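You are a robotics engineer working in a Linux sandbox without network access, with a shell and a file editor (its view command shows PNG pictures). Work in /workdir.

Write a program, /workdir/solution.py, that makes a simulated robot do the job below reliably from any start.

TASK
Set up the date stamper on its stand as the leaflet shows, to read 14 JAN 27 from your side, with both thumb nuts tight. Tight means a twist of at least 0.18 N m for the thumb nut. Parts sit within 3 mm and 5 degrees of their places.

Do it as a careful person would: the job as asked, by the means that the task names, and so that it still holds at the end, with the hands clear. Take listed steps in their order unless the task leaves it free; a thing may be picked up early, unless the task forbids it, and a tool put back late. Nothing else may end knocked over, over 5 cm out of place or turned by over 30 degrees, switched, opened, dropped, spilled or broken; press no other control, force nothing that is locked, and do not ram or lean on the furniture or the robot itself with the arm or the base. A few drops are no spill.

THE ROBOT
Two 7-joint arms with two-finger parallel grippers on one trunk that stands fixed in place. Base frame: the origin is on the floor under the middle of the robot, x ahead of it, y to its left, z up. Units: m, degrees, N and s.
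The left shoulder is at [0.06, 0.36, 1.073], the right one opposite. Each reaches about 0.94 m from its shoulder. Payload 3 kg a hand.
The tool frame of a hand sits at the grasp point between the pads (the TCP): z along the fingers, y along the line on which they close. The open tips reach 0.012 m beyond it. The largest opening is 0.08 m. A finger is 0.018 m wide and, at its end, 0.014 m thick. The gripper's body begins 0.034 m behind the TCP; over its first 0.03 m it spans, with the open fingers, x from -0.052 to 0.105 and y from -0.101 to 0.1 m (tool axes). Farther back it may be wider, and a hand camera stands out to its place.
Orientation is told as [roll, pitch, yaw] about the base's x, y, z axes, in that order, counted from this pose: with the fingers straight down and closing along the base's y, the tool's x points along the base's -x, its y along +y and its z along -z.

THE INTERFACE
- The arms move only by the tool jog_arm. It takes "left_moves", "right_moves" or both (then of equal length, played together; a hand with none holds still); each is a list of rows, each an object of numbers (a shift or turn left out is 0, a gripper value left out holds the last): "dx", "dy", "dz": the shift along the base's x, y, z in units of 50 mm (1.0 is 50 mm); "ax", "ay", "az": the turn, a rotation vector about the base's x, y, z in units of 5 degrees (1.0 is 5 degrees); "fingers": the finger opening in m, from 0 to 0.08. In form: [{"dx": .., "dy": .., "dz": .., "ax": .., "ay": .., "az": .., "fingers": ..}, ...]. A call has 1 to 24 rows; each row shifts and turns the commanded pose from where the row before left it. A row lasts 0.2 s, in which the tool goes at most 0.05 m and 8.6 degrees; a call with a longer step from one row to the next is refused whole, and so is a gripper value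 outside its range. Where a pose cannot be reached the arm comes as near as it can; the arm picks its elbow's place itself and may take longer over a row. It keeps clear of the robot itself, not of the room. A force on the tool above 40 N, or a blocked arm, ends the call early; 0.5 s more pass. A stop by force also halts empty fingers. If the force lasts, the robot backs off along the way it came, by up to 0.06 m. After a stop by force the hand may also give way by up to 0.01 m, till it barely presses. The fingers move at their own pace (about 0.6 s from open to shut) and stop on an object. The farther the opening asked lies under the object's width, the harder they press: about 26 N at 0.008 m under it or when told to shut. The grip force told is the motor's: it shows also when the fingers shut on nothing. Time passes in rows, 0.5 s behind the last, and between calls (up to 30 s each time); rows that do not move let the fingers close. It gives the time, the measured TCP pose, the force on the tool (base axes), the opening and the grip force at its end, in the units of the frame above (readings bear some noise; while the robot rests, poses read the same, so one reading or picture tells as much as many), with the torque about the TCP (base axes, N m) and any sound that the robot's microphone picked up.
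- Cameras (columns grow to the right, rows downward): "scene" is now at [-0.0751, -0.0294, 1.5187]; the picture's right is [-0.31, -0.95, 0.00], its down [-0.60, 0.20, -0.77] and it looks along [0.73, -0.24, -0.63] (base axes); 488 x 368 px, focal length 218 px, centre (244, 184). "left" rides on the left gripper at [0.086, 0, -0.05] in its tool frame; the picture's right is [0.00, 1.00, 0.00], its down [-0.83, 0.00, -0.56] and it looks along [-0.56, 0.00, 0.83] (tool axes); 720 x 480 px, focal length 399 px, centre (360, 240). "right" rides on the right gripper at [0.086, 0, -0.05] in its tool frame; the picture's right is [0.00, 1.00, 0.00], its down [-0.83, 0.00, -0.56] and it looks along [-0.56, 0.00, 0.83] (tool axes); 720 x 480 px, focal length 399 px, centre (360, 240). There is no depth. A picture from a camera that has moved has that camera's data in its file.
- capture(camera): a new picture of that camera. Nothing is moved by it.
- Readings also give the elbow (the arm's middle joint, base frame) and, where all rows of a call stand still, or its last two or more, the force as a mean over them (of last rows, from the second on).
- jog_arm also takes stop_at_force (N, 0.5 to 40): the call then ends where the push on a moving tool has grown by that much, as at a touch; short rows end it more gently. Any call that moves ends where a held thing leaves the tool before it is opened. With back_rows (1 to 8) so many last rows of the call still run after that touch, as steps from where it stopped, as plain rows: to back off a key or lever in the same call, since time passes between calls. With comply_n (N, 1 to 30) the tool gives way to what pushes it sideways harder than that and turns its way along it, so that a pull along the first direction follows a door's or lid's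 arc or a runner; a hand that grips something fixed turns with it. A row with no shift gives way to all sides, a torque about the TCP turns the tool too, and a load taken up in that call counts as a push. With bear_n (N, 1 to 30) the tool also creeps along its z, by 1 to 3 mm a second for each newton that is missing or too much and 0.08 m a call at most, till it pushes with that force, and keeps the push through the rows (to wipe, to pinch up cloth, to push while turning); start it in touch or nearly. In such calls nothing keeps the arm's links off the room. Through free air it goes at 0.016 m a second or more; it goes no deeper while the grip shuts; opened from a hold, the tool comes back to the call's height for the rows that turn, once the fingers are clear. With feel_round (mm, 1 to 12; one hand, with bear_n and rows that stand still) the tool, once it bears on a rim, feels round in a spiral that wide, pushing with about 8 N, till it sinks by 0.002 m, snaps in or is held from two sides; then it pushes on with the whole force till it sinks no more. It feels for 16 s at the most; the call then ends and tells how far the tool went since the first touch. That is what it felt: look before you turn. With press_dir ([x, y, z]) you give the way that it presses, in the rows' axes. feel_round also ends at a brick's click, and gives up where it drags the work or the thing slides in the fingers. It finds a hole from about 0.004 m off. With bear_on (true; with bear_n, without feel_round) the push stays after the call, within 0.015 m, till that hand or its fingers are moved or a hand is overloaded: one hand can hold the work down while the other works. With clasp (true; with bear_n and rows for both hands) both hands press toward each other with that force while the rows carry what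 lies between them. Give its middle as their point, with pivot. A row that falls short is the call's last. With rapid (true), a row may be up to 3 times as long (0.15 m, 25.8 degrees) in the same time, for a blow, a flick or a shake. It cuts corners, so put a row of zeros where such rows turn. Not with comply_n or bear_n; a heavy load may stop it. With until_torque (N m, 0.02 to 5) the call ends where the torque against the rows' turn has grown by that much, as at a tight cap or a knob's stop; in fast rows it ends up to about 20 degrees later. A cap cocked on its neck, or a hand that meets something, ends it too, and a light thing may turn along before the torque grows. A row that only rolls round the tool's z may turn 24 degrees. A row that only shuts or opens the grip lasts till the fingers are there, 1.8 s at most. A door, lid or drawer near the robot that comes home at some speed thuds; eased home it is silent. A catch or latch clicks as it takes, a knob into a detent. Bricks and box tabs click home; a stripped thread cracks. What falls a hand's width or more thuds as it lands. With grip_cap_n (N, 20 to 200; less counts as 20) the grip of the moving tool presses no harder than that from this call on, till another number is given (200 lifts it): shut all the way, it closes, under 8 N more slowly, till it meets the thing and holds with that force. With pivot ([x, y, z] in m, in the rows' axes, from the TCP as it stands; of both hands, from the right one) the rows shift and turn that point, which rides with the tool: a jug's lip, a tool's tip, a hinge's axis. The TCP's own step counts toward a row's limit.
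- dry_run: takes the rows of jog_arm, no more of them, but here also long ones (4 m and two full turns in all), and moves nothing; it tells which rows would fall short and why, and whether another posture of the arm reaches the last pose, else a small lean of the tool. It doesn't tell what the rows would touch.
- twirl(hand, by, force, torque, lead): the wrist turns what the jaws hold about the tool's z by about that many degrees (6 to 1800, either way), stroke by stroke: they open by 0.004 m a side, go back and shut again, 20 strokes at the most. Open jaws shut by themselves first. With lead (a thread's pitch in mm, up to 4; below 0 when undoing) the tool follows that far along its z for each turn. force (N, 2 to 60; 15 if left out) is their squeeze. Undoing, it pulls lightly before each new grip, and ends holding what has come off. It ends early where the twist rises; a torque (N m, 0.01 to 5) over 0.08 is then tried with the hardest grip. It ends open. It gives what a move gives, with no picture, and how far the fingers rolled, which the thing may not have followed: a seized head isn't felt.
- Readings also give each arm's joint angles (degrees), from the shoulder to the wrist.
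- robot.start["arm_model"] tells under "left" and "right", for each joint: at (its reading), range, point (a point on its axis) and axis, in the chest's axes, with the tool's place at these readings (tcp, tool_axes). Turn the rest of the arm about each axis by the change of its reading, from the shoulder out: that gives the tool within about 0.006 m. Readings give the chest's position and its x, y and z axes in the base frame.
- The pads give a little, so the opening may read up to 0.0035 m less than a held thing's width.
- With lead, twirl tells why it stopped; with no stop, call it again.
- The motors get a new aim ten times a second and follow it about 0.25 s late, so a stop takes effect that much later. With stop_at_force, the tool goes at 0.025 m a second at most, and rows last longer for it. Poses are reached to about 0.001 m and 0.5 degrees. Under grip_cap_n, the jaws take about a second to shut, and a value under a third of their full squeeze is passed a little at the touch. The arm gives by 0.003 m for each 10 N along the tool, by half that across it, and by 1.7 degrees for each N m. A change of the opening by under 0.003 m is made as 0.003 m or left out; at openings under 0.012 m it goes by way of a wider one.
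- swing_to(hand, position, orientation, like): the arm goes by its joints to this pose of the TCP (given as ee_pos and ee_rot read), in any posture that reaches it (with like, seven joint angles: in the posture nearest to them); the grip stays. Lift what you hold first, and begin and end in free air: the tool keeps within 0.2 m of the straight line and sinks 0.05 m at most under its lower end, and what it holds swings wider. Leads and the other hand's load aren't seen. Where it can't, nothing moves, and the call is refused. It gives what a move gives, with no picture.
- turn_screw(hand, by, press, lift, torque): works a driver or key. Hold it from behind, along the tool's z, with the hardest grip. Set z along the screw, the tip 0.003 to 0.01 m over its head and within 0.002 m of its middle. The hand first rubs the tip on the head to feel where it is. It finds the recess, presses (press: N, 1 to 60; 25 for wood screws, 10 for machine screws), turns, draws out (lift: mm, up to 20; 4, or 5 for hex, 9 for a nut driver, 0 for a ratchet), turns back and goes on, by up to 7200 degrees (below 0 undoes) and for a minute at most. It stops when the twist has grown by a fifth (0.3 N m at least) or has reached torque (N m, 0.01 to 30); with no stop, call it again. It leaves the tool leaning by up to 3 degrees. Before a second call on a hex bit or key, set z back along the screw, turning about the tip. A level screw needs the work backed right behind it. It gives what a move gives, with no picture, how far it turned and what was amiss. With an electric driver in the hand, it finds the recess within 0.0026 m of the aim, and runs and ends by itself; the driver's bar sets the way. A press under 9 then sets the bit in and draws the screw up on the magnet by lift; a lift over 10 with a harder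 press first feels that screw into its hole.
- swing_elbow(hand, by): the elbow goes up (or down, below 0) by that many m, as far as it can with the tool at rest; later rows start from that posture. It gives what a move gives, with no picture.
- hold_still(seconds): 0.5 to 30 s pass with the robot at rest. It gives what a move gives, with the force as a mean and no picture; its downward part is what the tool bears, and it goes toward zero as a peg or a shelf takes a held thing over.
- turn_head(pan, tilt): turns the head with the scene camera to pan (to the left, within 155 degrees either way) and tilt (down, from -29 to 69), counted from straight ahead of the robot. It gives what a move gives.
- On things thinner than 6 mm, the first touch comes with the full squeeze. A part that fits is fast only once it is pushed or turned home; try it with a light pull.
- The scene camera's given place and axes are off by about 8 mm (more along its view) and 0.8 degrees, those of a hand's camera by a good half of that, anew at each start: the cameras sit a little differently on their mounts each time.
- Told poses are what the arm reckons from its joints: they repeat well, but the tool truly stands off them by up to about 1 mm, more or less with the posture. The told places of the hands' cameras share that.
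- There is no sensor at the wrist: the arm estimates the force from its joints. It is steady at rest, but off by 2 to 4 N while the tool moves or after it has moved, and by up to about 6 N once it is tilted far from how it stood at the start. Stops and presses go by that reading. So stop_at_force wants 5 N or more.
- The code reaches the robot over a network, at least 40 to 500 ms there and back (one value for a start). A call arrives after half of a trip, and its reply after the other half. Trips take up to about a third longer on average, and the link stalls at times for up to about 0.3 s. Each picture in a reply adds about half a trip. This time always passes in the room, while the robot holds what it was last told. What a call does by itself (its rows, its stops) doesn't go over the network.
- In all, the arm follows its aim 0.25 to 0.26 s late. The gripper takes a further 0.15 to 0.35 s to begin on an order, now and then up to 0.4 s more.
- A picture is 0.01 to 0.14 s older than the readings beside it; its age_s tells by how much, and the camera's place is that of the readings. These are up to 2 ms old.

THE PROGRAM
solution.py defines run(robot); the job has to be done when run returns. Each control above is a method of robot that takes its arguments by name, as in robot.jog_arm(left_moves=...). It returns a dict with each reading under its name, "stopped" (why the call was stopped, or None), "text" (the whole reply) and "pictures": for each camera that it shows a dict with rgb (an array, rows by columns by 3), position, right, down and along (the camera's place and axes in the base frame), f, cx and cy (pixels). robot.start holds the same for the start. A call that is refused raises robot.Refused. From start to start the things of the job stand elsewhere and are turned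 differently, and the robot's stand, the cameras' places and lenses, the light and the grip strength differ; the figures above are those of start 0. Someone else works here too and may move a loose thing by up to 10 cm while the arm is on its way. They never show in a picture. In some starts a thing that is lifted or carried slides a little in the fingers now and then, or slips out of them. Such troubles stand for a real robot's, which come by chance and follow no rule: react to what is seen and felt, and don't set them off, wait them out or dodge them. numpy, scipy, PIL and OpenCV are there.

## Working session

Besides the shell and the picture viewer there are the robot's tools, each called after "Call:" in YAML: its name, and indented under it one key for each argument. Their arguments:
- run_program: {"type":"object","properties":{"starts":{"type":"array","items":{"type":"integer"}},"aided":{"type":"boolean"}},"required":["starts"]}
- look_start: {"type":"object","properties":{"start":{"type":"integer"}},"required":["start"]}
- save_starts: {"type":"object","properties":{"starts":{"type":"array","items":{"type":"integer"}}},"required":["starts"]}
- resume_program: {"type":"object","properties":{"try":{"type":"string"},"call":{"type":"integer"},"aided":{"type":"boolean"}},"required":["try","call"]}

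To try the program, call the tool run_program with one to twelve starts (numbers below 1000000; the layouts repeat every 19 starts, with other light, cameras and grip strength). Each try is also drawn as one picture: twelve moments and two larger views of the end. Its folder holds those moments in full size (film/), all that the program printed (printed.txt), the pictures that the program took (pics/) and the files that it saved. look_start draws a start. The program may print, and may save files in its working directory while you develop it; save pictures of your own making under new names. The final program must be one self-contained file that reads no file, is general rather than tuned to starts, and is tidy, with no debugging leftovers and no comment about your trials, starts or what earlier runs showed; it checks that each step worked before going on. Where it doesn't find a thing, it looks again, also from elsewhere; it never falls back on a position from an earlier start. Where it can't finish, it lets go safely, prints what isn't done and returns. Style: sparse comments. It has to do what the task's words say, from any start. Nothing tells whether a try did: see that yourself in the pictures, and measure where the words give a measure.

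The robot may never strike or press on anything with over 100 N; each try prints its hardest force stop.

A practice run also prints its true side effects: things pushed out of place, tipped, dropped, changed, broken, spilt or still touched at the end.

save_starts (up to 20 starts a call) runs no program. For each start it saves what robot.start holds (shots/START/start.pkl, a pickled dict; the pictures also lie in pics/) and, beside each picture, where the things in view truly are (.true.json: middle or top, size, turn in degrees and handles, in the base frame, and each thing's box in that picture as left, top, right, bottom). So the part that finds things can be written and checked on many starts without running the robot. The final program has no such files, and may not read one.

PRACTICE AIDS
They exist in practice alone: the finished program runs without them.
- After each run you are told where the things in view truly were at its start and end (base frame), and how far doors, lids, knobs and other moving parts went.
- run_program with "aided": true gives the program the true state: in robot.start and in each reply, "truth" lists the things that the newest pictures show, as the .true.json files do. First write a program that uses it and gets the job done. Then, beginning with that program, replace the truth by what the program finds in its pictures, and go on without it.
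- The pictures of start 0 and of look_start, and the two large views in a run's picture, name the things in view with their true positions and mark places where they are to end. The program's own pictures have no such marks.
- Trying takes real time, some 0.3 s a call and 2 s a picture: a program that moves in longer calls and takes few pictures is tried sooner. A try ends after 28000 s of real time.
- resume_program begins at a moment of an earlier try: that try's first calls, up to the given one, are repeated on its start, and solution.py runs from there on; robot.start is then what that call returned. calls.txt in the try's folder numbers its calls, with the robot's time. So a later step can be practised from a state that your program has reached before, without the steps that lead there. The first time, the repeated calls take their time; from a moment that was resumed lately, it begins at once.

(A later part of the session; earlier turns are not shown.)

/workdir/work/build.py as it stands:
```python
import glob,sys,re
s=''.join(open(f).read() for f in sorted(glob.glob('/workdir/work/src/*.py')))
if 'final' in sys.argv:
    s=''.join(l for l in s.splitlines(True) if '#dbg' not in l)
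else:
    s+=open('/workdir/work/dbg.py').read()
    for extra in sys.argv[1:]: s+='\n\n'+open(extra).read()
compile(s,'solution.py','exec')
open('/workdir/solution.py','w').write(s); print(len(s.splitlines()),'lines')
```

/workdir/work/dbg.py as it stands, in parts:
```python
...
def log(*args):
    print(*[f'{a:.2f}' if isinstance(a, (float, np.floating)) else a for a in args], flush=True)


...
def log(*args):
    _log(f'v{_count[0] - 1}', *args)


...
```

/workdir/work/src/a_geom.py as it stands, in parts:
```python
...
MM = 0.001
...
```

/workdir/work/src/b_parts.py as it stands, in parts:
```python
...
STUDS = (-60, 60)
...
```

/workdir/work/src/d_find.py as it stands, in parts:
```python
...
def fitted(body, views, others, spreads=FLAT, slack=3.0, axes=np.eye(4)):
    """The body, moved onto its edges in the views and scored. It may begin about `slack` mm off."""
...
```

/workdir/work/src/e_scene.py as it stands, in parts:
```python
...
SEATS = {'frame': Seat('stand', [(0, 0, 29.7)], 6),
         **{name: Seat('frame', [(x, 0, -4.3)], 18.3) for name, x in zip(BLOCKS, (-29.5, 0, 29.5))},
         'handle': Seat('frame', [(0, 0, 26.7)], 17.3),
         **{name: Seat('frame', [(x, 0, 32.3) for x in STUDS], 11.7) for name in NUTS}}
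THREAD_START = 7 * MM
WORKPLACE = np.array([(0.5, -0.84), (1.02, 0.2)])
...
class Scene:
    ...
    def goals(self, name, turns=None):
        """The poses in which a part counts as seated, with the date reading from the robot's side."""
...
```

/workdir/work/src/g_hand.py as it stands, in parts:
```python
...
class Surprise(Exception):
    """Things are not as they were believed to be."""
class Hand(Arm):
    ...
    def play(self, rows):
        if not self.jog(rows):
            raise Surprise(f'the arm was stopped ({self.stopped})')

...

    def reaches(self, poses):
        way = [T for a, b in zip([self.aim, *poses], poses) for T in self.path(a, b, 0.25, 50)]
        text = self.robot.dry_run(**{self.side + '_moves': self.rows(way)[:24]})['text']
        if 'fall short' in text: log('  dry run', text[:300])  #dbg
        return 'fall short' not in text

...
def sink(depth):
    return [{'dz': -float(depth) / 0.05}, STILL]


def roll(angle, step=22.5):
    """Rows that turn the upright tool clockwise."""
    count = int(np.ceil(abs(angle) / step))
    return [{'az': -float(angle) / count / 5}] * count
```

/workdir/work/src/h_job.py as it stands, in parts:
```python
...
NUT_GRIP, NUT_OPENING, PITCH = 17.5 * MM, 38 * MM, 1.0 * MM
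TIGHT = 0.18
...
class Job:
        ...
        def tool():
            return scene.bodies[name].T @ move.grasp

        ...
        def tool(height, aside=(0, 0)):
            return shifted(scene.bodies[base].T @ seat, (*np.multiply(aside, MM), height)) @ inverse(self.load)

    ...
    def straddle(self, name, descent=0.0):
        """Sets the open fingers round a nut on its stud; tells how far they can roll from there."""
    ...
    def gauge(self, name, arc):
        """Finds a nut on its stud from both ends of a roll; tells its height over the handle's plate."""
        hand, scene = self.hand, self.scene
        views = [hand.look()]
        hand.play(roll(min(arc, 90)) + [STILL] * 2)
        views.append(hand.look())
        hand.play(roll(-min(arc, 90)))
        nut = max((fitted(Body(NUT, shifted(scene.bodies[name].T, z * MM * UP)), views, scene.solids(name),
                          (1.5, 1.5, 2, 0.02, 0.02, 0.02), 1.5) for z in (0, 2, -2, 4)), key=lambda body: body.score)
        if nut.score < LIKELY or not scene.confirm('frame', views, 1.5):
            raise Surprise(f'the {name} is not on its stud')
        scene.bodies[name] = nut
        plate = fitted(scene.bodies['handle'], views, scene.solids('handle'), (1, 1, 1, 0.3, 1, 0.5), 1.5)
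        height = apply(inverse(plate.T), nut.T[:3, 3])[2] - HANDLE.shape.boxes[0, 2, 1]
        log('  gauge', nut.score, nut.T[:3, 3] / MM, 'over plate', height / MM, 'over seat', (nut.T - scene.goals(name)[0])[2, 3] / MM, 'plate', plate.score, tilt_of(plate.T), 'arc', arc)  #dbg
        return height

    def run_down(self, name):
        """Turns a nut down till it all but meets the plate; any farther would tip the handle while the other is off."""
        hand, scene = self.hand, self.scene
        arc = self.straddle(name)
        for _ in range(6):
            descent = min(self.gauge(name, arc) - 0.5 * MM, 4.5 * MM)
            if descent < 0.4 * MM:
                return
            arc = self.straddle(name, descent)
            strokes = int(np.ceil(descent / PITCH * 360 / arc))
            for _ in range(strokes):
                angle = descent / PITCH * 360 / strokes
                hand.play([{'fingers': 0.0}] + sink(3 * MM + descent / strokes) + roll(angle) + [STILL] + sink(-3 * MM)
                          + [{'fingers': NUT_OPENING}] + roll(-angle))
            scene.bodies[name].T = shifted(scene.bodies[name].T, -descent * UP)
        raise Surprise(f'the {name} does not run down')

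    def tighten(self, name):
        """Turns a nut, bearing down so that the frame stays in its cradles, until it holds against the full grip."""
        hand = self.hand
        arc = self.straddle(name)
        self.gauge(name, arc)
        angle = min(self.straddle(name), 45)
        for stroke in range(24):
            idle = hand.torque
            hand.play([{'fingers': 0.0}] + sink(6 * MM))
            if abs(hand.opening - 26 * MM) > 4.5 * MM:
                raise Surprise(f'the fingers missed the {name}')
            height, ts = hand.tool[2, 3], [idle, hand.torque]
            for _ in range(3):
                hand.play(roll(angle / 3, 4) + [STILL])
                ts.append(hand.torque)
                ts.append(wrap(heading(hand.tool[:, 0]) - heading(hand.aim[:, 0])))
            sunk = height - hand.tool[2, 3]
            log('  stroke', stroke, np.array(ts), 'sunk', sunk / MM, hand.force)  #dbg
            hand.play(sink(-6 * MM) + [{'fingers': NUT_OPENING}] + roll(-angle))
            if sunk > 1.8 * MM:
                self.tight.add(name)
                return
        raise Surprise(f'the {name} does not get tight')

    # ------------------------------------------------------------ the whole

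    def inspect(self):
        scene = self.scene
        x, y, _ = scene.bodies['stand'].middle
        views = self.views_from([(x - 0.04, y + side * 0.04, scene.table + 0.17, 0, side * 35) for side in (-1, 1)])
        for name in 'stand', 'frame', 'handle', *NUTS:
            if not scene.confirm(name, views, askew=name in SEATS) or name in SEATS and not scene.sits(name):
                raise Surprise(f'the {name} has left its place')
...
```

View /workdir/runs/018_start0/film.png

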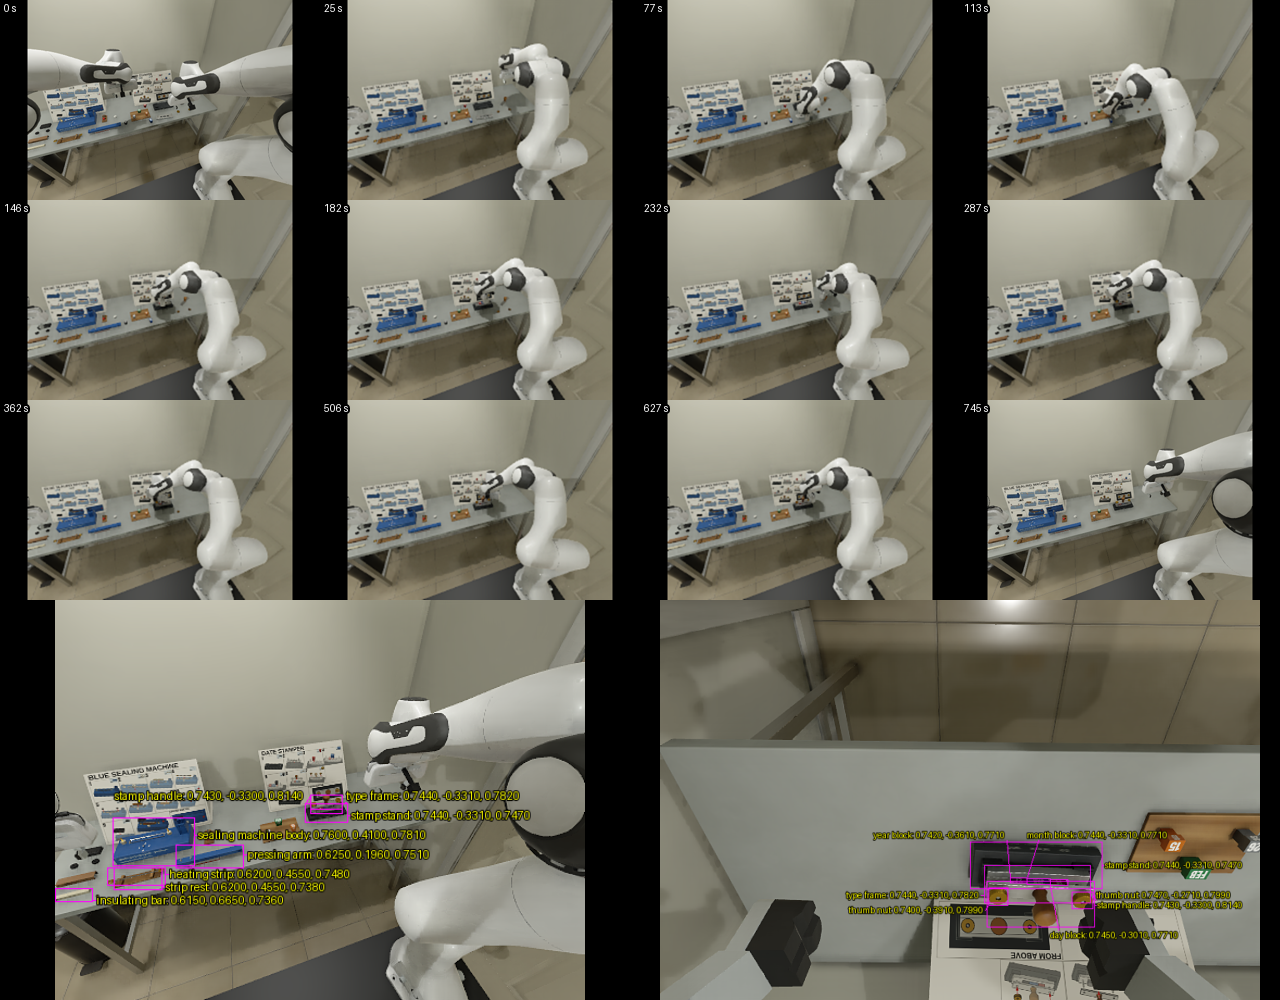

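```bash
cd /workdir; cat runs/018_start0/printed.txt | cut -c1-200 | grep -v "confirm" | head -90; ls runs/018_start0 | grep -v pkl
```

```text
v7 right camera [-0.37  2.96 -1.05  0.42 -0.15 -0.38] [110.34 110.92 102.1 ]
v7 table 729.47 front 0.55 leaflet 0.73; stand 0.60; board 0.59; frame 0.66; handle 0.60; day 0.90; month 0.63; first nut 0.66; second nut 0.63; spare day 0.72; spare month 0.86; year 0.75; spare year
v7 FRAME 0.40 right lean 0.00 0.01 seat
v9   grip 39.80 25.30 [ 2.4  0.3 -1.3]
v10   in hand 0.70 [-0.14 -0.04  0.2 ] 0.37
v11     held 0.70 [-0.15 -0.01 -0.01] 0.41 0.70 [-0.15 -0.01 -0.01] 0.43
v12     held 0.77 [0.05 0.   0.05] 0.11 0.77 [0.05 0.   0.05] 0.11
v13     held 0.76 [ 0.01 -0.01  0.02] 0.06 0.76 [ 0.01 -0.01  0.02] 0.06
v13   sunk [-0.06  0.34  0.08] [-0.9 -0.2  0. ]
v14 DAY 13.33 right lean 20.01 20.00 [ 0.66 -0.23  0.73]
v16   grip 21.40 26.30 [ 1.1  0.2 -0.5]
v17   in hand 0.55 [-0.02 -0.19 -0.07] 0.93
v18     held 0.62 [ 0.    0.01 -0.06] 0.16 0.62 [ 0.01  0.01 -0.06] 0.16
v18   down [ 0.8   0.97 -0.12] [-0.5  0.4  3.8]
v19 DAY 0.66 right lean 0.00 0.01 seat
v21   grip 20.40 26.00 [2.4 0.7 0. ]
v22   in hand 0.59 [0.37 0.01 0.55] 0.40
v23     held 0.64 [ 0.05 -0.   -0.08] 0.22 0.64 [ 0.19 -0.    0.01] 0.69
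v24     held 0.63 [ 0.06 -0.04  0.  ] 0.22 0.58 [ 1.82 -0.03 -0.54] 6.75
v25     held 0.62 [0.06 0.03 0.02] 0.22 0.58 [ 1.79  0.05 -0.53] 6.63
v25   sunk [ 0.18 -0.06  0.42] [ 1.4  0.9 -1.3]
v26 MONTH 0.66 right lean 0.00 0.02 seat
v28   grip 20.20 25.80 [ 2.  -0.4 -0.7]
v29   in hand 0.57 [ 0.31 -0.06 -0.07] 0.14
v30     held 0.67 [ 0.06 -0.03 -0.03] 0.25 0.67 [ 0.09 -0.03 -0.01] 0.36
v31     held 0.66 [ 0.05 -0.06  0.01] 0.19 0.56 [ 1.1  -0.06 -0.57] 4.06
v32     held 0.64 [0.03 0.03 0.01] 0.10 0.54 [ 1.05  0.04 -0.59] 3.89
v32   sunk [ 0.41 -0.12  0.36] [3.5 1.3 0.2]
v33 YEAR 2.66 right lean 0.00 0.03 seat
v35   grip 20.20 26.20 [2.  1.  0.9]
v36   in hand 0.61 [0.42 0.12 0.25] 0.44
v37     held 0.62 [ 0.01 -0.    0.03] 0.06 0.62 [-0.15 -0.    0.07] 0.58
v38     held 0.55 [ 0.06 -0.04 -0.07] 0.22 0.56 [ 0.29 -0.03 -0.04] 1.09
v39     held 0.52 [0.03 0.09 0.05] 0.12 0.43 [ 0.42  0.08 -1.1 ] 1.56
v39   sunk [ 0.47 -0.1   0.67] [ 2.4  0.6 -1. ]
v40 HANDLE 0.00 right lean 0.01 0.04 seat
v42   grip 30.70 25.70 [ 2.5 -0.1 -0.9]
v43   in hand 0.78 [-0.08  0.09  0.35] 0.42
v44     held 0.75 [-0.09 -0.    0.13] 0.19 0.75 [-0.12 -0.    0.14] 0.24
v44   short by [ 0.92 -0.72 -0.96] 0.36 [-23.9, 42.7, 31.0, 94.6, -27.6, 49.6, -158.5] 
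v45     held 0.68 [-0.02  0.04 -0.02] 0.11 0.68 [-0.03  0.04 -0.02] 0.11
v46     held 0.68 [-0.   -0.   -0.02] 0.01 0.68 [-0.01 -0.   -0.02] 0.01
v46   sunk [ 0.94 -0.46  0.58] [0.  2.  0.6]
v47 FIRST NUT 0.00 right lean 0.00 0.04 seat
v47   short by [ 0.96  1.06 -0.72] 0.23 [-20.2, 24.7, 0.7, 118.1, -0.4, 37.1, -34.2] 
v49   grip 25.10 26.10 [ 1.1 -0.1 -1. ]
v50   in hand 0.62 [ 0.11 -0.17  0.47] 0.36
v51     held 0.65 [-0.03  0.09 -0.13] 0.28 0.65 [-0.06  0.1  -0.14] 0.52
v52     held 0.66 [ 0.06 -0.07 -0.22] 0.56 0.67 [ 0.15 -0.06 -0.24] 1.40
v53     held 0.67 [ 0.04 -0.04 -0.04] 0.41 0.67 [ 0.09 -0.02 -0.03] 0.79
v53   sunk [ 0.14 -0.28  0.14] [ 1.8 -1.4 -1.3]
v57   gauge 0.66 [ 747.14 -272.17  798.16] over plate 6.39 over seat 6.68 plate 0.68 0.30 arc 105
v59   gauge 0.66 [ 747.16 -272.05  793.66] over plate 1.79 over seat 2.18 plate 0.68 0.20 arc 105
v62   gauge 0.69 [ 746.83 -271.91  792.63] over plate 0.80 over seat 1.18 plate 0.70 0.10 arc 85
v62 SECOND NUT 0.00 right lean 0.00 0.04 seat
v64   grip 25.10 26.10 [ 0.2 -0.6 -0.8]
v65   in hand 0.61 [-0.43 -0.18  0.37] 0.62
v66     held 0.64 [-0.05 -0.06 -0.2 ] 0.44 0.64 [-0.09 -0.06 -0.22] 0.80
v67     held 0.69 [ 0.05 -0.08 -0.32] 0.46 0.70 [ 0.12  0.01 -0.34] 1.13
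v68     held 0.68 [ 0.04 -0.01 -0.02] 0.33 0.68 [ 0.08  0.02 -0.01] 0.68
v68   sunk [0.21 0.09 0.71] [ 2.  -0.5 -0.2]
v69   short by [ 0.21 -0.11 -1.62] 0.22 [-22.0, 43.0, 22.4, 94.8, -20.7, 46.4, -125.6] 
v72   gauge 0.69 [ 740.92 -391.47  798.36] over plate 6.12 over seat 6.99 plate 0.68 0.28 arc 100
v74   gauge 0.63 [ 741.05 -391.02  793.7 ] over plate 0.75 over seat 2.34 plate 0.53 1.21 arc 100
v76   gauge 0.67 [ 740.84 -391.69  793.92] over plate 1.38 over seat 2.59 plate 0.52 0.26 arc 105
v76   stroke 0 [-0.13 -0.15 -0.02  0.1  -0.12  0.3  -0.12  0.2 ] sunk 0.30 [-3.9 -2.7  7.5]
v76   stroke 1 [-0.02 -0.02 -0.13 -0.1   0.02  0.2  -0.11 -0.1 ] sunk 0.60 [-5.   0.8 10.7]
v76   stroke 2 [-0.06  0.01 -0.11  0.4   0.08  0.1  -0.16  0.4 ] sunk 0.20 [-4.   0.3  7.3]
v76   stroke 3 [-0.1   0.01 -0.14 -0.1  -0.05  0.1  -0.12  0.  ] sunk 0.30 [-3.1  0.1  8.5]
v76   stroke 4 [-0.1  -0.1  -0.07  0.1   0.04  0.2  -0.15  0.4 ] sunk 0.40 [-3.6  0.8 11.2]
v76   stroke 5 [-0.15 -0.11 -0.12  0.2   0.05  0.   -0.04  0.3 ] sunk 0.30 [-4.9  0.2  7.7]
v76   stroke 6 [-0.1  -0.11 -0.06  0.2  -0.06  0.2  -0.14  0.2 ] sunk 0.60 [-3.3  0.2 10.6]
v76   stroke 7 [-0.08 -0.04 -0.23 -0.   -0.09 -0.1  -0.08 -0.1 ] sunk 0.40 [-5.3  1.2  8.8]
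v76   stroke 8 [-0.09 -0.06 -0.12  0.2  -0.13  0.    0.01  0.1 ] sunk 0.40 [-3.7  0.1  9.7]
v76   stroke 9 [-0.26 -0.19 -0.01  0.3   0.03  0.2   0.04  0.5 ] sunk 0.50 [-5.4  0.  10.4]
v76   stroke 10 [-0.01  0.06  0.07  0.4   0.19  0.2   0.1   0.3 ] sunk 3.30 [-1.6  0.   3.8]
v79   gauge 0.68 [ 746.9  -271.56  792.52] over plate 0.65 over seat 1.03 plate 0.68 0.01 arc 105
v80   stroke 0 [-0.11 -0.07  0.11  0.1   0.12  0.3  -0.01  0.3 ] sunk 3.90 [-1.3 -0.6  2. ]
v83   gauge 0.65 [ 740.55 -392.12  792.48] over plate 1.45 over seat 1.16 plate 0.31 1.73 arc 100
v84   stroke 0 [-0.02  0.07 -0.05 -0.1   0.26  0.4   0.    0.4 ] sunk 3.60 [0.1 1.  1.8]
The stamper is set up, and both nuts are tight.
calls.txt
film
film.png
pics
printed.txt
solution.py
```

```bash
cd /workdir; tail -32 runs/018_start0/calls.txt | cut -c1-150; for r in 014 015 016; do echo == $r; head -c 2500 runs/${r}_start0/printed.txt; done
```

```text
358 693.7 s jog_arm
359 695.4 s jog_arm
360 697.2 s jog_arm
361 698.9 s jog_arm
362 701.0 s jog_arm
363 702.5 s jog_arm
364 704.3 s jog_arm
365 705.8 s jog_arm
366 706.1 s capture
367 708.6 s jog_arm
368 708.8 s capture
369 710.8 s jog_arm
370 711.0 s capture
371 712.6 s jog_arm
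372 714.2 s jog_arm
373 715.5 s jog_arm
374 715.7 s capture
375 718.2 s jog_arm
376 719.9 s jog_arm
377 721.6 s jog_arm
378 723.3 s jog_arm
379 725.0 s jog_arm
380 727.2 s jog_arm
381 728.7 s jog_arm
382 734.2 s jog_arm
383 735.4 s jog_arm
384 735.6 s capture
385 739.1 s jog_arm
386 739.4 s capture
387 741.3 s jog_arm
388 742.6 s jog_arm
389 745.3 s jog_arm
== 014
 [ 747.8 -272.   811.1] [1.4, 1.6, -80.1] F [0.4, -0.2, -1.0] T [0.05, 0.04, -0.15] w 0.0385 0.1 
back [ 747.3 -271.5  811. ] [1.3, 1.6, 40.2] F [1.6, 0.5, -0.8] T [0.05, 0.2, -0.11] w 0.0385 0.0 
shut [ 747.3 -271.5  811.1] [1.3, 1.6, 40.2] F [1.0, 0.9, 0.0] T [0.0, 0.12, -0.13] w 0.0246 26.2 
 0 [ 747.9 -271.7  810.9] [1.2, 1.2, 25.0] F [-1.4, 1.8, 12.0] T [-0.1, 0.3, -0.11] w 0.0246 26.1 
 1 [ 748.1 -271.9  810.5] [1.4, 1.1, 10.1] F [-3.3, -1.4, 14.3] T [0.11, 0.24, -0.03] w 0.0246 26.1 
 2 [ 748.1 -272.1  810.3] [1.4, 1.2, -5.1] F [-3.9, 0.6, 13.0] T [-0.16, 0.1, -0.11] w 0.0246 25.8 
 3 [ 748.  -272.3  810.2] [1.5, 1.4, -19.8] F [-1.7, 0.6, 10.7] T [-0.12, 0.19, -0.09] w 0.0246 26.2 
 4 [ 747.9 -272.8  810.2] [1.4, 1.5, -34.9] F [-2.1, 0.0, 12.0] T [-0.07, 0.22, -0.03] w 0.0246 25.8 
 5 [ 747.7 -273.   810. ] [1.3, 1.5, -49.9] F [-4.8, -2.0, 12.9] T [0.01, 0.01, -0.11] w 0.0246 26.3 
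 6 [ 747.4 -273.1  809.9] [1.6, 1.3, -65.1] F [-2.7, -0.7, 11.4] T [0.04, 0.14, 0.09] w 0.0246 26.4 
 7 [ 747.  -272.7  809.5] [1.4, 1.4, -80.1] F [-6.7, -0.7, 12.9] T [-0.08, 0.25, -0.05] w 0.0246 26.1 
   truth [('type frame', [0.744, -0.331, 0.782], -93.0, 0), ('thumb nut', [0.747, -0.271, 0.799], -154.0, 0)]
open [ 747.  -271.9  802.8] [1.5, 1.6, -80.1] F [0.7, 1.1, 2.2] T [0.03, 0.12, -0.15] w 0.0398 0.0 
back [ 748.6 -272.   812.2] [0.7, 1.7, 39.7] F [0.5, 0.5, 1.8] T [0.03, 0.02, -0.02] w 0.0398 0.2 stopped in row 8 (right hand): the force on the tool passed its limit at 49 N (the readings are from
shut [ 749.3 -273.4  812.4] [0.7, 1.6, 39.5] F [0.1, 0.0, 2.1] T [-0.21, -0.12, -0.1] w 0.0 20.5 
 0 [ 749.9 -271.8  812. ] [0.6, 0.9, 24.6] F [1.8, 0.1, 13.2] T [0.04, 0.06, 0.02] w 0.0 20.4 
 1 [ 750.5 -270.4  812.1] [0.8, 0.8, 9.7] F [3.7, 3.4, 11.0] T [-0.09, -0.04, -0.08] w 0.0 20.5 
 2 [ 752.  -269.6  812. ] [0.7, 0.6, -5.2] F [5.7, 4.9, 12.8] T [-0.18, -0.25, -0.03] w 0.0 20.1 
 3 [ 751.7 -269.4  812.5] [1.0, 0.6, -20.2] F [4.5, 5.7, 11.2] T [-0.23, -0.14, -0.03] w 0.0 21.0 
 4 [ 751.7 -269.9  812.4] [1.2, 0.8, -35.3] F [5.6, 3.3, 11.6] T [0.06, -0.01, -0.04] w 0.0 20.2 
 5 [ 751.7 -270.   812.3] [1.3, 1.3, -50.3] F [3.2, 2.0, 12.2] T [0.2, -0.14, 0.07] w 0.0 19.8 
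 6 [ 751.4 -270.1  812.3] [1.5, 1.2, -65.1] F [6.0, 3.9, 11.6] T [-0.04, -0.06, 0.0] w 0.0 20.6 
 7 [ 751.8 -270.4  812.2] [1.3, 1.4, -80.5] F [4.3, 0.9, 14.4] T [-0.1, -0.07, -0.06] w 0.0 20.5 
   truth [('type frame', [0.766, -0.332, 0.781], -91.0, 88), ('thumb nut', [0.784, -0.272, 0.781], -94.0, 88)== 015
 [ 747.1 -271.2  811. ] [2.7, 0.1, -130.2] F [0.6, 1.9, -2.1] T [-0.14, -0.01, -0.09] w 0.0385 
back [ 747.4 -271.3  811.1] [2.5, 0.0, -39.9] F [1.4, 1.5, -0.7] T [-0.08, 0.01, -0.18] w 0.0385 
press [ 747.2 -272.3  810.9] [2.5, 0.0, -40.0] F [-4.8, -3.0, 7.5] T [0.01, 0.14, -0.18] w 0.0249 
[-0.03, -0.12, -0.07, -0.02, -0.02, -0.2, -0.23, -0.04, -0.15] [ 746.8 -271.8  810.6] [2.6, 0.4, -130.0] F [-4.7, -1.9, 10.4] T [0.02, 0.2, -0.15] w 0.0249 
   truth [([0.744, -0.331, 0.747], -93.0, 0), ([0.744, -0.331, 0.782], -93.0, 0), ([0.747, -0.271, 0.799], -123.0, 0)]
back [ 747.4 -272.   811.1] [2.6, 0.0, -40.0] F [2.1, 0.3, 0.5] T [0.04, 0.19, -0.11] w 0.0399 
press [ 747.1 -272.3  810.9] [2.6, 0.0, -40.1] F [-5.2, -3.0, 9.8] T [-0.01, 0.22, -0.11] w 0.0249 
[0.07, -0.13, -0.03, -0.03, -0.05, -0.06, -0.12, -0.06, -0.05] [ 746.8 -271.4  810.7] [2.6, 0.5, -129.9] F [-5.3, -0.9, 8.3] T [0.14, 0.13, -0.05] w 0.0248 
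   truth [([0.744, -0.331, 0.747], -93.0, 0), ([0.744, -0.331, 0.782], -93.0, 0), ([0.747, -0.271, 0.799], 149.0, 0)]
back [ 747.4 -271.2  811.4] [2.4, 0.0, -40.2] F [1.1, 0.7, 0.0] T [-0.02, 0.14, -0.07] w 0.0398 
press [ 747.1 -272.2  811.1] [2.4, 0.0, -40.3] F [-4.2, -1.7, 8.6] T [-0.13, 0.33, -0.04] w 0.0246 
[0.02, -0.05, -0.2, -0.16, 0.0, -0.12, -0.09, -0.14, -0.09] [ 746.7 -271.9  810.4] [2.6, 0.2, -129.9] F [-4.4, -1.7, 8.4] T [0.16, 0.38, -0.09] w 0.0245 
   truth [([0.744, -0.331, 0.747], -93.0, 0), ([0.744, -0.331, 0.782], -93.0, 0), ([0.747, -0.271, 0.799], 63.0, 0)]
back [ 747.3 -272.1  811.1] [2.5, 0.1, -40.0] F [1.3, -0.4, -0.1] T [0.1, 0.07, -0.15] w 0.0395 
press [ 747.1 -272.3  811. ] [2.4, 0.0, -40.1] F [-5.6, -3.4, 8.1] T [0.05, 0.11, -0.15] w 0.0245 
[-0.19, -0.19, -0.11, -0.12, -0.2, -0.12, -0.11, -0.19, 0.01] [ 746.7 -271.6  810.2] [2.6, 0.1, -130.0] F [-3.2, -0.5, 6.8] T [0.01, 0.11, 0.01] w 0.0245 
   truth [([0.744, -0.331, 0.747], -93.0, 0), ([0.744, -0.331, 0.782], -93.0, 0), ([0.747, -0.271, 0.798], -26.0, 0)]
back [ 747.3 -271.9  811.5] [2.6, -0.1, -40.1] F [0.3, -0.1, -2.3] T [0.22, 0.0, -0.22] w 0.0405 
press [ 747.1 -272.2  811.4] [2.2, 0.4, -40.2] F [-5.5, -4.4, 9.4] T [0.17, 0.11, -0.21] w 0.0244 
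[-0.15, -0.1, -0.17, -0.18, -0.14, -0.02, -0.12, -0.19, -0.2] [ 746.6 -271.8  811.1] [2.3, 0.2, -129.7] F [-6.1, -2.2, 9.7] T [0.19, 0.35, -0.2] w 0.0244 
   truth [([0.744, -0.331, 0.747], -93.0, 0), ([0.744, -0.331, 0.782], -93.0, 0), ([0.747, -0.271, 0.798], -115.0, 0)]
back [ 747.1 -271.7  811.2] [2.8, 0.3, -40.0] F [0.9== 016
back [ 747.  -272.2  811.5] [2.7, 0.1, -40.1] F [0.7, 0.8, -1.2] T [0.0, 0.03, -0.19] w 0.0405 
press [ 747.  -272.2  811.4] [2.8, 0.1, -40.2] F [-4.0, -0.2, 7.9] T [0.01, 0.11, -0.21] w 0.0244 
[-0.17, -0.13, -0.07, 0.03, -0.1, -0.1, -0.08, -0.03, -0.11] [ 747.  -271.7  811. ] [2.5, 0.3, -130.1] F [-4.2, -0.7, 9.4] T [-0.04, 0.11, -0.11] w 0.0244 
   truth [([0.744, -0.331, 0.747], -93.0, 0), ([0.744, -0.331, 0.782], -93.0, 0), ([0.747, -0.271, 0.797], 155.0, 0)]
back [ 747.2 -272.2  811.3] [2.7, 0.1, -40.0] F [2.0, -0.5, -0.4] T [0.1, 0.24, 0.05] w 0.0405 
press [ 746.9 -272.1  811. ] [2.7, 0.1, -40.1] F [-4.4, -1.2, 7.6] T [0.01, 0.2, 0.03] w 0.0244 
[-0.05, -0.01, -0.1, -0.14, -0.08, 0.06, -0.18, -0.07, -0.07] [ 746.8 -271.5  810.7] [2.5, 0.3, -130.0] F [-3.4, -1.5, 10.0] T [-0.08, 0.29, -0.07] w 0.0244 
   truth [([0.744, -0.331, 0.747], -93.0, 0), ([0.744, -0.331, 0.782], -93.0, 0), ([0.747, -0.271, 0.797], 65.0, 0)]
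back [ 747.7 -271.9  811.5] [2.8, 0.1, -40.0] F [0.4, 1.3, 0.3] T [-0.09, -0.06, -0.12] w 0.0405 
press [ 747.4 -272.2  811.4] [2.7, 0.1, -40.0] F [-5.6, -2.1, 8.8] T [-0.07, 0.12, -0.15] w 0.0244 
[-0.09, -0.17, -0.02, -0.1, -0.1, 0.01, -0.07, 0.05, -0.15] [ 746.7 -271.7  811. ] [2.7, 0.4, -130.1] F [-4.7, -0.8, 8.5] T [0.02, 0.23, -0.15] w 0.0244 
   truth [([0.744, -0.331, 0.747], -93.0, 0), ([0.744, -0.331, 0.782], -93.0, 0), ([0.747, -0.271, 0.796], -25.0, 0)]
back [ 747.1 -271.5  811.5] [2.7, 0.2, -40.1] F [1.5, -0.3, 0.4] T [0.01, 0.15, -0.02] w 0.0405 
press [ 746.8 -271.8  811.3] [2.6, 0.2, -40.2] F [-2.7, -2.3, 8.4] T [0.0, 0.35, -0.07] w 0.0244 
 3 [ 746.9 -271.4  811.2] [2.5, 0.0, -80.0] F [-7.4, -1.4, 11.1] T [-0.08, 0.04, 0.21] w 0.0244 
   truth [([0.744, -0.331, 0.747], -93.0, 0), ([0.744, -0.331, 0.782], -93.0, 0), ([0.747, -0.271, 0.796], -65.0, 0)]
[-0.04, -0.01, -0.11, 0.21, -0.02, 0.02, -0.12, -0.11, -0.04] [ 747.2 -271.2  811. ] [2.7, 0.1, -129.7] F [-3.1, -3.1, 9.2] T [-0.05, 0.24, -0.04] w 0.0244 
   truth [([0.744, -0.331, 0.747], -93.0, 0), ([0.744, -0.331, 0.782], -93.0, 0), ([0.747, -0.271, 0.796], -114.0, 0)]
back [ 747.2 -271.7  811.6] [2.6, 0.5, -40.0] F [1.9, 0.0, 0.2] T [0.0, 0.12, -0.11] w 0.0405 
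press [ 746.8 -272.   811.6] [2.5, 0.4, -40.1] F [-3.1, -2.2, 8.5] T [0.02, 0.28, -0.09] w 0.0244 
[-0.12, -0.03, -0.02, -0.06, -0.06, -0.12, -0.02, -0.02, -0.12] [ 747.2 -271.3  811.2] [2.6, 0.3, -129.8] F [-2.2, -1.8, 8.3] T [0.1, 0.45, -0.12] w 0.0244 
   truth [([0.744, -0.331, 0.747], -93.0, 0), ([0.744, -
```

```bash
cd /workdir; cat > solution.py <<'E'
import numpy as np
S={'dx':0.0}
def run(robot):
    def sh(tag,r): print(tag, round(r['right_ee_pos'][2]*1000,1), r['right_ee_rot'][2], r['right_force'][2], r['right_wrist_torque'][2], r['stopped'], flush=True)
    def many(tag,n=8):
        rs=[robot.hold_still(seconds=0.5) for _ in range(n)]
        t=np.array([r['right_wrist_torque'][2] for r in rs]); y=np.array([r['right_ee_rot'][2] for r in rs])
        print(tag, t, 'mean %.3f'%t.mean(), 'yaw %.2f'%y.mean(), 'z %.1f'%(1000*np.mean([r['right_ee_pos'][2] for r in rs])), flush=True)
    J=lambda rows,**k: robot.jog_arm(right_moves=rows,**k)
    many('idle')
    print([robot.hold_still(seconds=3)['right_wrist_torque'][2] for _ in range(6)])
    print(robot.hold_still(seconds=3)['text'])
    sh('shut',J([{'fingers':0.0},{'dz':-0.1},S])); many('pressed')
    for k in range(12):
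        J([{'az':-0.1},S]); many('step %d'%k,6)
    J([{'dz':0.08},S,{'fingers':0.038},{'az':1.2},S]); many('idle')
    for lim,step in (0.2,1),(0.25,1),(0.3,1),(0.25,3):
        sh('shut',J([{'fingers':0.0},{'dz':-0.1},S]))
        y0=robot.hold_still(seconds=0.5)['right_ee_rot'][2]
        r=J([{'az':-step/5}]*20,until_torque=lim); sh('until %s %s'%(lim,step),r); many(' after',6)
        r=robot.hold_still(seconds=0.5)
        J([{'dz':(robot.start['right_ee_pos'][2]-r['right_ee_pos'][2])/0.05+(0 if r is None else 0)},S,{'fingers':0.038}]+[{'az':(y0-r['right_ee_rot'][2])/5/3}]*3+[S]); many('idle',4)
E
```

```text
(no output)
```

Call:
resume_program:
  try: "018_start0"
  call: 375

```text
start 0: the program ran to its end; ended at 973 s after 177 calls; force stops 0; side effects: none; picture: runs/019_start0/film.png
truly, at the start (base frame, m): stamp stand middle [0.744, -0.331, 0.747], turned -93.0 degrees; type frame middle [0.605, -0.297, 0.752], turned -98.0 degrees; month block middle [0.589, -0.167, 0.745], turned 14.0 degrees; day block middle [0.79, -0.163, 0.745], turned 52.0 degrees; year block middle [0.633, 0.037, 0.745], turned 150.0 degrees; stamp handle middle [0.751, -0.576, 0.757], turned -56.0 degrees; thumb nut middle [0.619, -0.559, 0.736], turned 52.0 degrees; thumb nut middle [0.626, -0.442, 0.736], turned -9.0 degrees; year block middle [0.672, -0.04, 0.753], turned -90.0 degrees; month block middle [0.727, -0.095, 0.753], turned -90.0 degrees; day block middle [0.672, -0.15, 0.753], turned -90.0 degrees; type board middle [0.7, -0.095, 0.734], turned -90.0 degrees; timer knob middle [0.74, 0.12, 0.738], turned -55.0 degrees; pressing arm middle [0.625, 0.196, 0.751], turned -90.0 degrees; hinge pin middle [0.749, 0.21, 0.755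], turned -90.0 degrees; pin rest middle [0.749, 0.21, 0.743], turned -90.0 degrees
truly, at the end (base frame, m): stamp stand middle [0.744, -0.331, 0.747], turned -93.0 degrees; type frame middle [0.744, -0.331, 0.782], turned -93.0 degrees; month block middle [0.744, -0.331, 0.771], turned -93.0 degrees; day block middle [0.746, -0.301, 0.771], turned -93.0 degrees; year block middle [0.743, -0.36, 0.771], turned -93.0 degrees; stamp handle middle [0.744, -0.33, 0.814], turned 87.0 degrees; thumb nut middle [0.741, -0.391, 0.799], turned 90.0 degrees; leaflet middle [0.924, -0.28, 0.863], turned -91.0 degrees; day block middle [0.672, -0.15, 0.753], turned -90.0 degrees; month block middle [0.727, -0.095, 0.753], turned -90.0 degrees; type board middle [0.7, -0.095, 0.734], turned -90.0 degrees; heating strip middle [0.62, 0.455, 0.748], turned -90.0 degrees; year block middle [0.672, -0.04, 0.753], turned -90.0 degrees; strip rest middle [0.62, 0.455, 0.738], turned -90.0 degrees; insulating bar middle [0.615, 0.665, 0.736], turned -90.0 degrees; pressing arm middle [0.625, 0.196, 0.751], turned -90.0 degrees
2]
right_force: [2.9, -0.6, 0.0]
right_mean force: [2.76, -0.54, 0.01]
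right_wrist_torque: [0.17, 0.2, -0.03]
right_grip_width: 0.0378
right_finger_force: 0.0
right_joint angles: [-18.8, 44.9, 18.4, 94.7, -19.1, 43.5, -121.6]
right_elbow: [0.3321, -0.425, 1.2419]
chest position: [0.0, -0.0003, 1.0729]
chest axes: [[1.0, 0.0, 0.0], [0.0, 1.0, 0.0], [0.0, 0.0, 1.0]]
head pan, tilt: [-18.3, 39.3]
shut 809.8 130.3 9.5 0.02 None
pressed [ 0.03 -0.01  0.04  0.06  0.07  0.06  0.04  0.01] mean 0.037 yaw 130.30 z 809.8
step 0 [0.05 0.02 0.08 0.02 0.05 0.04] mean 0.043 yaw 129.98 z 809.7
step 1 [ 0.02  0.04  0.02 -0.01  0.03  0.03] mean 0.022 yaw 129.02 z 809.5
step 2 [0.06 0.04 0.06 0.04 0.08 0.06] mean 0.057 yaw 128.62 z 809.5
step 3 [0.07 0.06 0.04 0.06 0.07 0.07] mean 0.062 yaw 128.23 z 809.4
step 4 [0.07 0.1  0.04 0.11 0.03 0.08] mean 0.072 yaw 127.90 z 809.4
step 5 [0.06 0.08 0.07 0.06 0.01 0.08] mean 0.060 yaw 127.28 z 809.3
step 6 [0.06 0.02 0.05 0.03 0.05 0.  ] mean 0.035 yaw 126.88 z 809.2
step 7 [ 0.02  0.03  0.03 -0.02 -0.03  0.04] mean 0.012 yaw 126.23 z 809.0
step 8 [ 0.07  0.02  0.03 -0.06  0.04  0.04] mean 0.023 yaw 125.90 z 809.0
step 9 [ 0.    0.01  0.06 -0.04  0.04  0.06] mean 0.022 yaw 125.40 z 808.9
step 10 [ 0.03  0.04 -0.03  0.03 -0.02 -0.04] mean 0.002 yaw 124.80 z 808.9
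step 11 [ 0.04  0.02  0.04  0.03 -0.03 -0.07] mean 0.005 yaw 124.20 z 808.8
idle [-0.01 -0.02 -0.02 -0.01 -0.02 -0.01 -0.01 -0.01] mean -0.014 yaw 129.80 z 808.9
shut 808.8 129.9 8.6 0.02 None
until 0.2 1 806.7 110.4 2.7 0.11 None
 after [ 0.09  0.13  0.01 -0.01  0.11  0.06] mean 0.065 yaw 110.27 z 806.7
idle [-0.08 -0.08 -0.08 -0.08] mean -0.080 yaw 129.80 z 806.6
shut 806.5 129.9 8.8 -0.02 None
until 0.25 1 805.9 126.7 -0.5 0.06 stopped in row 4 (right hand): the torque grew by the amount asked; the commanded pose is now the measured one
 after [0.09 0.08 0.09 0.13 0.13 0.02] mean 0.090 yaw 126.70 z 805.9
idle [0.01 0.01 0.   0.01] mean 0.007 yaw 129.90 z 810.1
shut 810.1 130.0 9.8 0.05 None
until 0.3 1 808.0 110.1 5.8 0.02 None
 after [-0.02 -0.03 -0.06 -0.06 -0.07 -0.04] mean -0.047 yaw 109.95 z 808.0
idle [-0.02 -0.02 -0.03 -0.02] mean -0.023 yaw 130.10 z 806.4
shut 806.4 130.1 9.9 0.0 None
until 0.25 3 805.9 102.9 0.0 -0.11 stopped in row 10 (right hand): the torque grew by the amount asked; the commanded pose is now the measured one
 after [-0.1  -0.1  -0.05 -0.02 -0.12 -0.02] mean -0.068 yaw 103.00 z 805.9
idle [-0.03 -0.03 -0.02 -0.03] mean -0.028 yaw 130.10 z 809.5
```

```bash
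cd /workdir; tail -c 5000 runs/016_start0/printed.txt; echo; cat runs/016_start0/solution.py | tail -45; head -c 900 runs/019_start0/printed.txt
```

```text
back [ 747.  -272.2  811.5] [2.7, 0.1, -40.1] F [0.7, 0.8, -1.2] T [0.0, 0.03, -0.19] w 0.0405 
press [ 747.  -272.2  811.4] [2.8, 0.1, -40.2] F [-4.0, -0.2, 7.9] T [0.01, 0.11, -0.21] w 0.0244 
[-0.17, -0.13, -0.07, 0.03, -0.1, -0.1, -0.08, -0.03, -0.11] [ 747.  -271.7  811. ] [2.5, 0.3, -130.1] F [-4.2, -0.7, 9.4] T [-0.04, 0.11, -0.11] w 0.0244 
   truth [([0.744, -0.331, 0.747], -93.0, 0), ([0.744, -0.331, 0.782], -93.0, 0), ([0.747, -0.271, 0.797], 155.0, 0)]
back [ 747.2 -272.2  811.3] [2.7, 0.1, -40.0] F [2.0, -0.5, -0.4] T [0.1, 0.24, 0.05] w 0.0405 
press [ 746.9 -272.1  811. ] [2.7, 0.1, -40.1] F [-4.4, -1.2, 7.6] T [0.01, 0.2, 0.03] w 0.0244 
[-0.05, -0.01, -0.1, -0.14, -0.08, 0.06, -0.18, -0.07, -0.07] [ 746.8 -271.5  810.7] [2.5, 0.3, -130.0] F [-3.4, -1.5, 10.0] T [-0.08, 0.29, -0.07] w 0.0244 
   truth [([0.744, -0.331, 0.747], -93.0, 0), ([0.744, -0.331, 0.782], -93.0, 0), ([0.747, -0.271, 0.797], 65.0, 0)]
back [ 747.7 -271.9  811.5] [2.8, 0.1, -40.0] F [0.4, 1.3, 0.3] T [-0.09, -0.06, -0.12] w 0.0405 
press [ 747.4 -272.2  811.4] [2.7, 0.1, -40.0] F [-5.6, -2.1, 8.8] T [-0.07, 0.12, -0.15] w 0.0244 
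[-0.09, -0.17, -0.02, -0.1, -0.1, 0.01, -0.07, 0.05, -0.15] [ 746.7 -271.7  811. ] [2.7, 0.4, -130.1] F [-4.7, -0.8, 8.5] T [0.02, 0.23, -0.15] w 0.0244 
   truth [([0.744, -0.331, 0.747], -93.0, 0), ([0.744, -0.331, 0.782], -93.0, 0), ([0.747, -0.271, 0.796], -25.0, 0)]
back [ 747.1 -271.5  811.5] [2.7, 0.2, -40.1] F [1.5, -0.3, 0.4] T [0.01, 0.15, -0.02] w 0.0405 
press [ 746.8 -271.8  811.3] [2.6, 0.2, -40.2] F [-2.7, -2.3, 8.4] T [0.0, 0.35, -0.07] w 0.0244 
 3 [ 746.9 -271.4  811.2] [2.5, 0.0, -80.0] F [-7.4, -1.4, 11.1] T [-0.08, 0.04, 0.21] w 0.0244 
   truth [([0.744, -0.331, 0.747], -93.0, 0), ([0.744, -0.331, 0.782], -93.0, 0), ([0.747, -0.271, 0.796], -65.0, 0)]
[-0.04, -0.01, -0.11, 0.21, -0.02, 0.02, -0.12, -0.11, -0.04] [ 747.2 -271.2  811. ] [2.7, 0.1, -129.7] F [-3.1, -3.1, 9.2] T [-0.05, 0.24, -0.04] w 0.0244 
   truth [([0.744, -0.331, 0.747], -93.0, 0), ([0.744, -0.331, 0.782], -93.0, 0), ([0.747, -0.271, 0.796], -114.0, 0)]
back [ 747.2 -271.7  811.6] [2.6, 0.5, -40.0] F [1.9, 0.0, 0.2] T [0.0, 0.12, -0.11] w 0.0405 
press [ 746.8 -272.   811.6] [2.5, 0.4, -40.1] F [-3.1, -2.2, 8.5] T [0.02, 0.28, -0.09] w 0.0244 
[-0.12, -0.03, -0.02, -0.06, -0.06, -0.12, -0.02, -0.02, -0.12] [ 747.2 -271.3  811.2] [2.6, 0.3, -129.8] F [-2.2, -1.8, 8.3] T [0.1, 0.45, -0.12] w 0.0244 
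   truth [([0.744, -0.331, 0.747], -93.0, 0), ([0.744, -0.331, 0.782], -93.0, 0), ([0.747, -0.271, 0.796], 156.0, 0)]
back [ 747.5 -271.6  811.8] [2.6, 0.0, -40.1] F [2.6, 0.5, 0.9] T [-0.11, 0.26, -0.09] w 0.0403 
press [ 747.  -272.2  811.5] [2.5, 0.0, -40.2] F [-3.9, -3.5, 9.3] T [-0.03, 0.23, -0.01] w 0.0244 
 5 [ 746.6 -271.4  810.7] [2.8, 0.1, -99.6] F [-3.4, -0.7, 7.9] T [0.0, 0.07, 0.23] w 0.0246 
   truth [([0.744, -0.331, 0.747], -93.0, 0), ([0.744, -0.331, 0.782], -93.0, 0), ([0.747, -0.271, 0.796], 101.0, 0)]
 8 [ 747.4 -271.   808.9] [2.3, 0.2, -129.4] F [-0.9, -0.6, 4.2] T [0.15, 0.07, 0.17] w 0.0246 
   truth [([0.744, -0.331, 0.747], -93.0, 0), ([0.744, -0.331, 0.782], -93.0, 0), ([0.747, -0.271, 0.796], 101.0, 0)]
[-0.06, -0.03, -0.09, -0.02, -0.18, 0.23, -0.06, -0.08, 0.17] [ 747.4 -271.   808.9] [2.3, 0.2, -129.4] F [-0.9, -0.6, 4.2] T [0.15, 0.07, 0.17] w 0.0246 
   truth [([0.744, -0.331, 0.747], -93.0, 0), ([0.744, -0.331, 0.782], -93.0, 0), ([0.747, -0.271, 0.796], 101.0, 0)]
back [ 747.4 -271.1  811.2] [2.8, 0.1, -40.1] F [1.6, 1.4, -1.2] T [-0.12, 0.23, -0.14] w 0.0396 
press [ 746.6 -271.5  811.3] [2.8, -0.1, -40.2] F [-4.2, -0.4, 8.9] T [-0.16, 0.19, -0.12] w 0.0246 
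 2 [ 747.3 -272.7  808.9] [2.5, -0.1, -69.4] F [-4.7, -2.5, 3.9] T [-0.06, 0.06, 0.25] w 0.0246 
   truth [([0.744, -0.331, 0.747], -93.0, 0), ([0.744, -0.331, 0.782], -93.0, 0), ([0.747, -0.271, 0.796], 101.0, 0)]
 5 [ 746.8 -271.7  808.8] [2.5, 0.1, -99.6] F [0.1, -3.2, 5.0] T [0.06, 0.42, 0.16] w 0.0246 
   truth [([0.744, -0.331, 0.747], -93.0, 0), ([0.744, -0.331, 0.782], -93.0, 0), ([0.747, -0.271, 0.796], 101.0, 0)]
 8 [ 747.3 -271.4  808.8] [2.3, 0.3, -129.3] F [1.5, 0.2, 6.1] T [-0.01, 0.32, 0.19] w 0.0246 
   truth [([0.744, -0.331, 0.747], -93.0, 0), ([0.744, -0.331, 0.782], -93.0, 0), ([0.747, -0.271, 0.796], 101.0, 0)]
[0.13, 0.05, 0.25, -0.03, 0.0, 0.16, 0.06, -0.13, 0.19] [ 747.3 -271.4  808.8] [2.3, 0.3, -129.3] F [1.5, 0.2, 6.1] T [-0.01, 0.32, 0.19] w 0.0246 
   truth [([0.744, -0.331, 0.747], -93.0, 0), ([0.744, -0.331, 0.782], -93.0, 0), ([0.747, -0.271, 0.796], 101.0, 0)]

import numpy as np
np.set_printoptions(precision=2,suppress=True)
def brief(r,tag=''):
    print(tag,np.array(r['right_ee_pos'])*1000,r['right_ee_rot'],'F',r['right_force'],'T',r['right_wrist_torque'],'w',r['right_grip_width'],(r['stopped'] or '')[:100],flush=True)
def nut(robot):
    t=robot.capture(camera='right')['truth']
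    print('   truth',[(q.get('centre'),q.get('yaw'),q.get('tilt')) for q in t if q['name'] in('thumb nut','type frame','stamp stand') and abs(q['centre'][0]-.745)<.05])
    return [q for q in t if q['name']=='type frame'][0]
def run(robot):
    J=lambda rows,**k: robot.jog_arm(right_moves=rows,**k)
    Z=[{'dx':0.0}]*2
    for stroke in range(7):
        brief(J([{'az':4.5}]*4+Z),'back')
        J([{'fingers':0.0}]+Z)
        r=J([{'dz':-0.05}]*2+Z); brief(r,'press'); ts=[]
        for k in range(9):
            r=J([{'az':-1.0}]*2+Z); ts.append(r['right_wrist_torque'][2])
            if ts[-1]>0.15: brief(r,f' {k}'); f=nut(robot)
            if sum(t>0.15 for t in ts)>4 or ts[-1]>0.8:  break
        brief(r,str(ts))
        f=nut(robot)
        if abs(f['yaw']+93)>4 or f['tilt']>2 or k<8: return
        J([{'dz':0.05}]*2+Z)
        J([{'fingers':0.04}]+Z)
idle [-0.02 -0.02 -0.02 -0.03 -0.03 -0.02 -0.02 -0.02] mean -0.022 yaw 130.20 z 809.9
[-0.02, -0.02, -0.02, -0.03, -0.02, -0.03]
clock: 754.0
left_ee_pos: [0.4505, 0.4495, 1.0602]
left_ee_rot: [0.0, 0.0, 0.0]
left_force: [-2.2, 0.0, 0.7]
left_mean force: [-2.06, 0.08, 0.87]
left_wrist_torque: [-0.06, -0.18, -0.09]
left_grip_width: 0.0799
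left_finger_force: 0.0
left_joint angles: [3.9, -26.1, -15.9, 146.0, -8.0, 59.5, -6.3]
left_elbow: [-0.0058, 0.387, 1.3919]
right_ee_pos: [0.7405, -0.3923, 0.8098]
right_ee_rot: [0.1, 0.2, 130.2]
right_force: [2.9, -0.6, 0.0]
right_mean force: [2.76, -0.54, 0.01]
right_wrist_torque: [0.17, 0.2, -0.03]
right_grip_width: 0.0378
right_finger_force: 0.0
right_joint angles: [-18.8, 44.9, 18.4, 94.7, -19.1, 43.5, -121.6]
right_elbow: [0.3321, -0.425, 1.2419]
chest position: [0.0, -0.0003, 1.0729]
chest axes: [[1.0, 0.0, 0.0], [0.0, 1.0, 0.0], [0.0, 0.0, 1.0]]
```

```bash
cd /workdir/work; python3 - <<'E'
def sub(f,a,b):
    s=open(f).read(); assert s.count(a)==1,(f,a,s.count(a)); open(f,'w').write(s.replace(a,b))
sub('src/e_scene.py',"[(x, 0, -4.3)], 18.3)","[(x, 0, -3.9)], 18)")
sub('src/e_scene.py',"[(0, 0, 26.7)], 17.3)","[(0, 0, 27.2)], 17)")
sub('src/e_scene.py',"[(x, 0, 32.3) for x in STUDS], 11.7)","[(x, 0, 33.3) for x in STUDS], 11)")
sub('src/e_scene.py',"THREAD_START = 7 * MM","THREAD_START = 6.3 * MM")
s=open('src/h_job.py').read()
a=s.index("        plate = fitted(scene.bodies['handle']"); b=s.index("    def run_down(")
s=s[:a]+'''        log('  gauge', nut.score, nut.T[:3, 3] / MM, 'over seat', (nut.T - scene.goals(name)[0])[2, 3] / MM, 'arc', arc)  #dbg
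        return (nut.T - scene.goals(name)[0])[2, 3]

'''+s[b:]
s=s.replace("tells its height over the handle's plate.","tells its height over its seat.")
a=s.index("    def tighten(self"); b=s.index("    # ------------------------------------------------------------ the whole")
s=s[:a]+'''    def stroke(self, name, angle, steps):
        """One turn of a nut at full grip, bearing down so that the frame stays in its cradles.

        Tells whether the pads slipped, which lets the hand sink, and the greatest twist that was read."""
        hand = self.hand
        hand.play([{'fingers': 0.0}] + sink(6 * MM))
        if abs(hand.opening - 26 * MM) > 4.5 * MM:
            raise Surprise(f'the fingers missed the {name}')
        height = hand.tool[2, 3]
        loaded = hand.torques(angle, steps, 4)
        sunk = height - hand.tool[2, 3]
        hand.play(sink(-6 * MM) + [{'fingers': NUT_OPENING}])
        idle = np.mean(hand.torques(-angle, max(1, steps // 3), 15))
        log('  stroke', np.array(loaded) - idle, 'sunk', sunk / MM, hand.reply[hand.side + '_finger_force'])  #dbg
        return sunk > 1.8 * MM, max(loaded) - idle

    def tighten(self, name):
        self.tight.discard(name)
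        self.gauge(name, self.straddle(name))
        angle, slipped = min(self.straddle(name), 45), False
        for _ in range(24):
            measuring = slipped
            slipped, twist = self.stroke(name, angle, 12 if measuring else 1)
            if measuring and slipped and twist >= TIGHT:
                self.tight.add(name)
                return
        raise Surprise(f'the {name} does not get tight')

'''+s[b:]
open('src/h_job.py','w').write(s)
sub('src/g_hand.py','''    def reaches(self, poses):''','''    def torques(self, angle, steps, pace):
        """Rolls in steps, and reads the twist after each."""
        read = []
        for _ in range(steps):
            self.play(roll(angle / steps, pace))
            read.append(self.torque)
        return read

    def reaches(self, poses):''')
E
python3 build.py
```

```text
1577 lines
```

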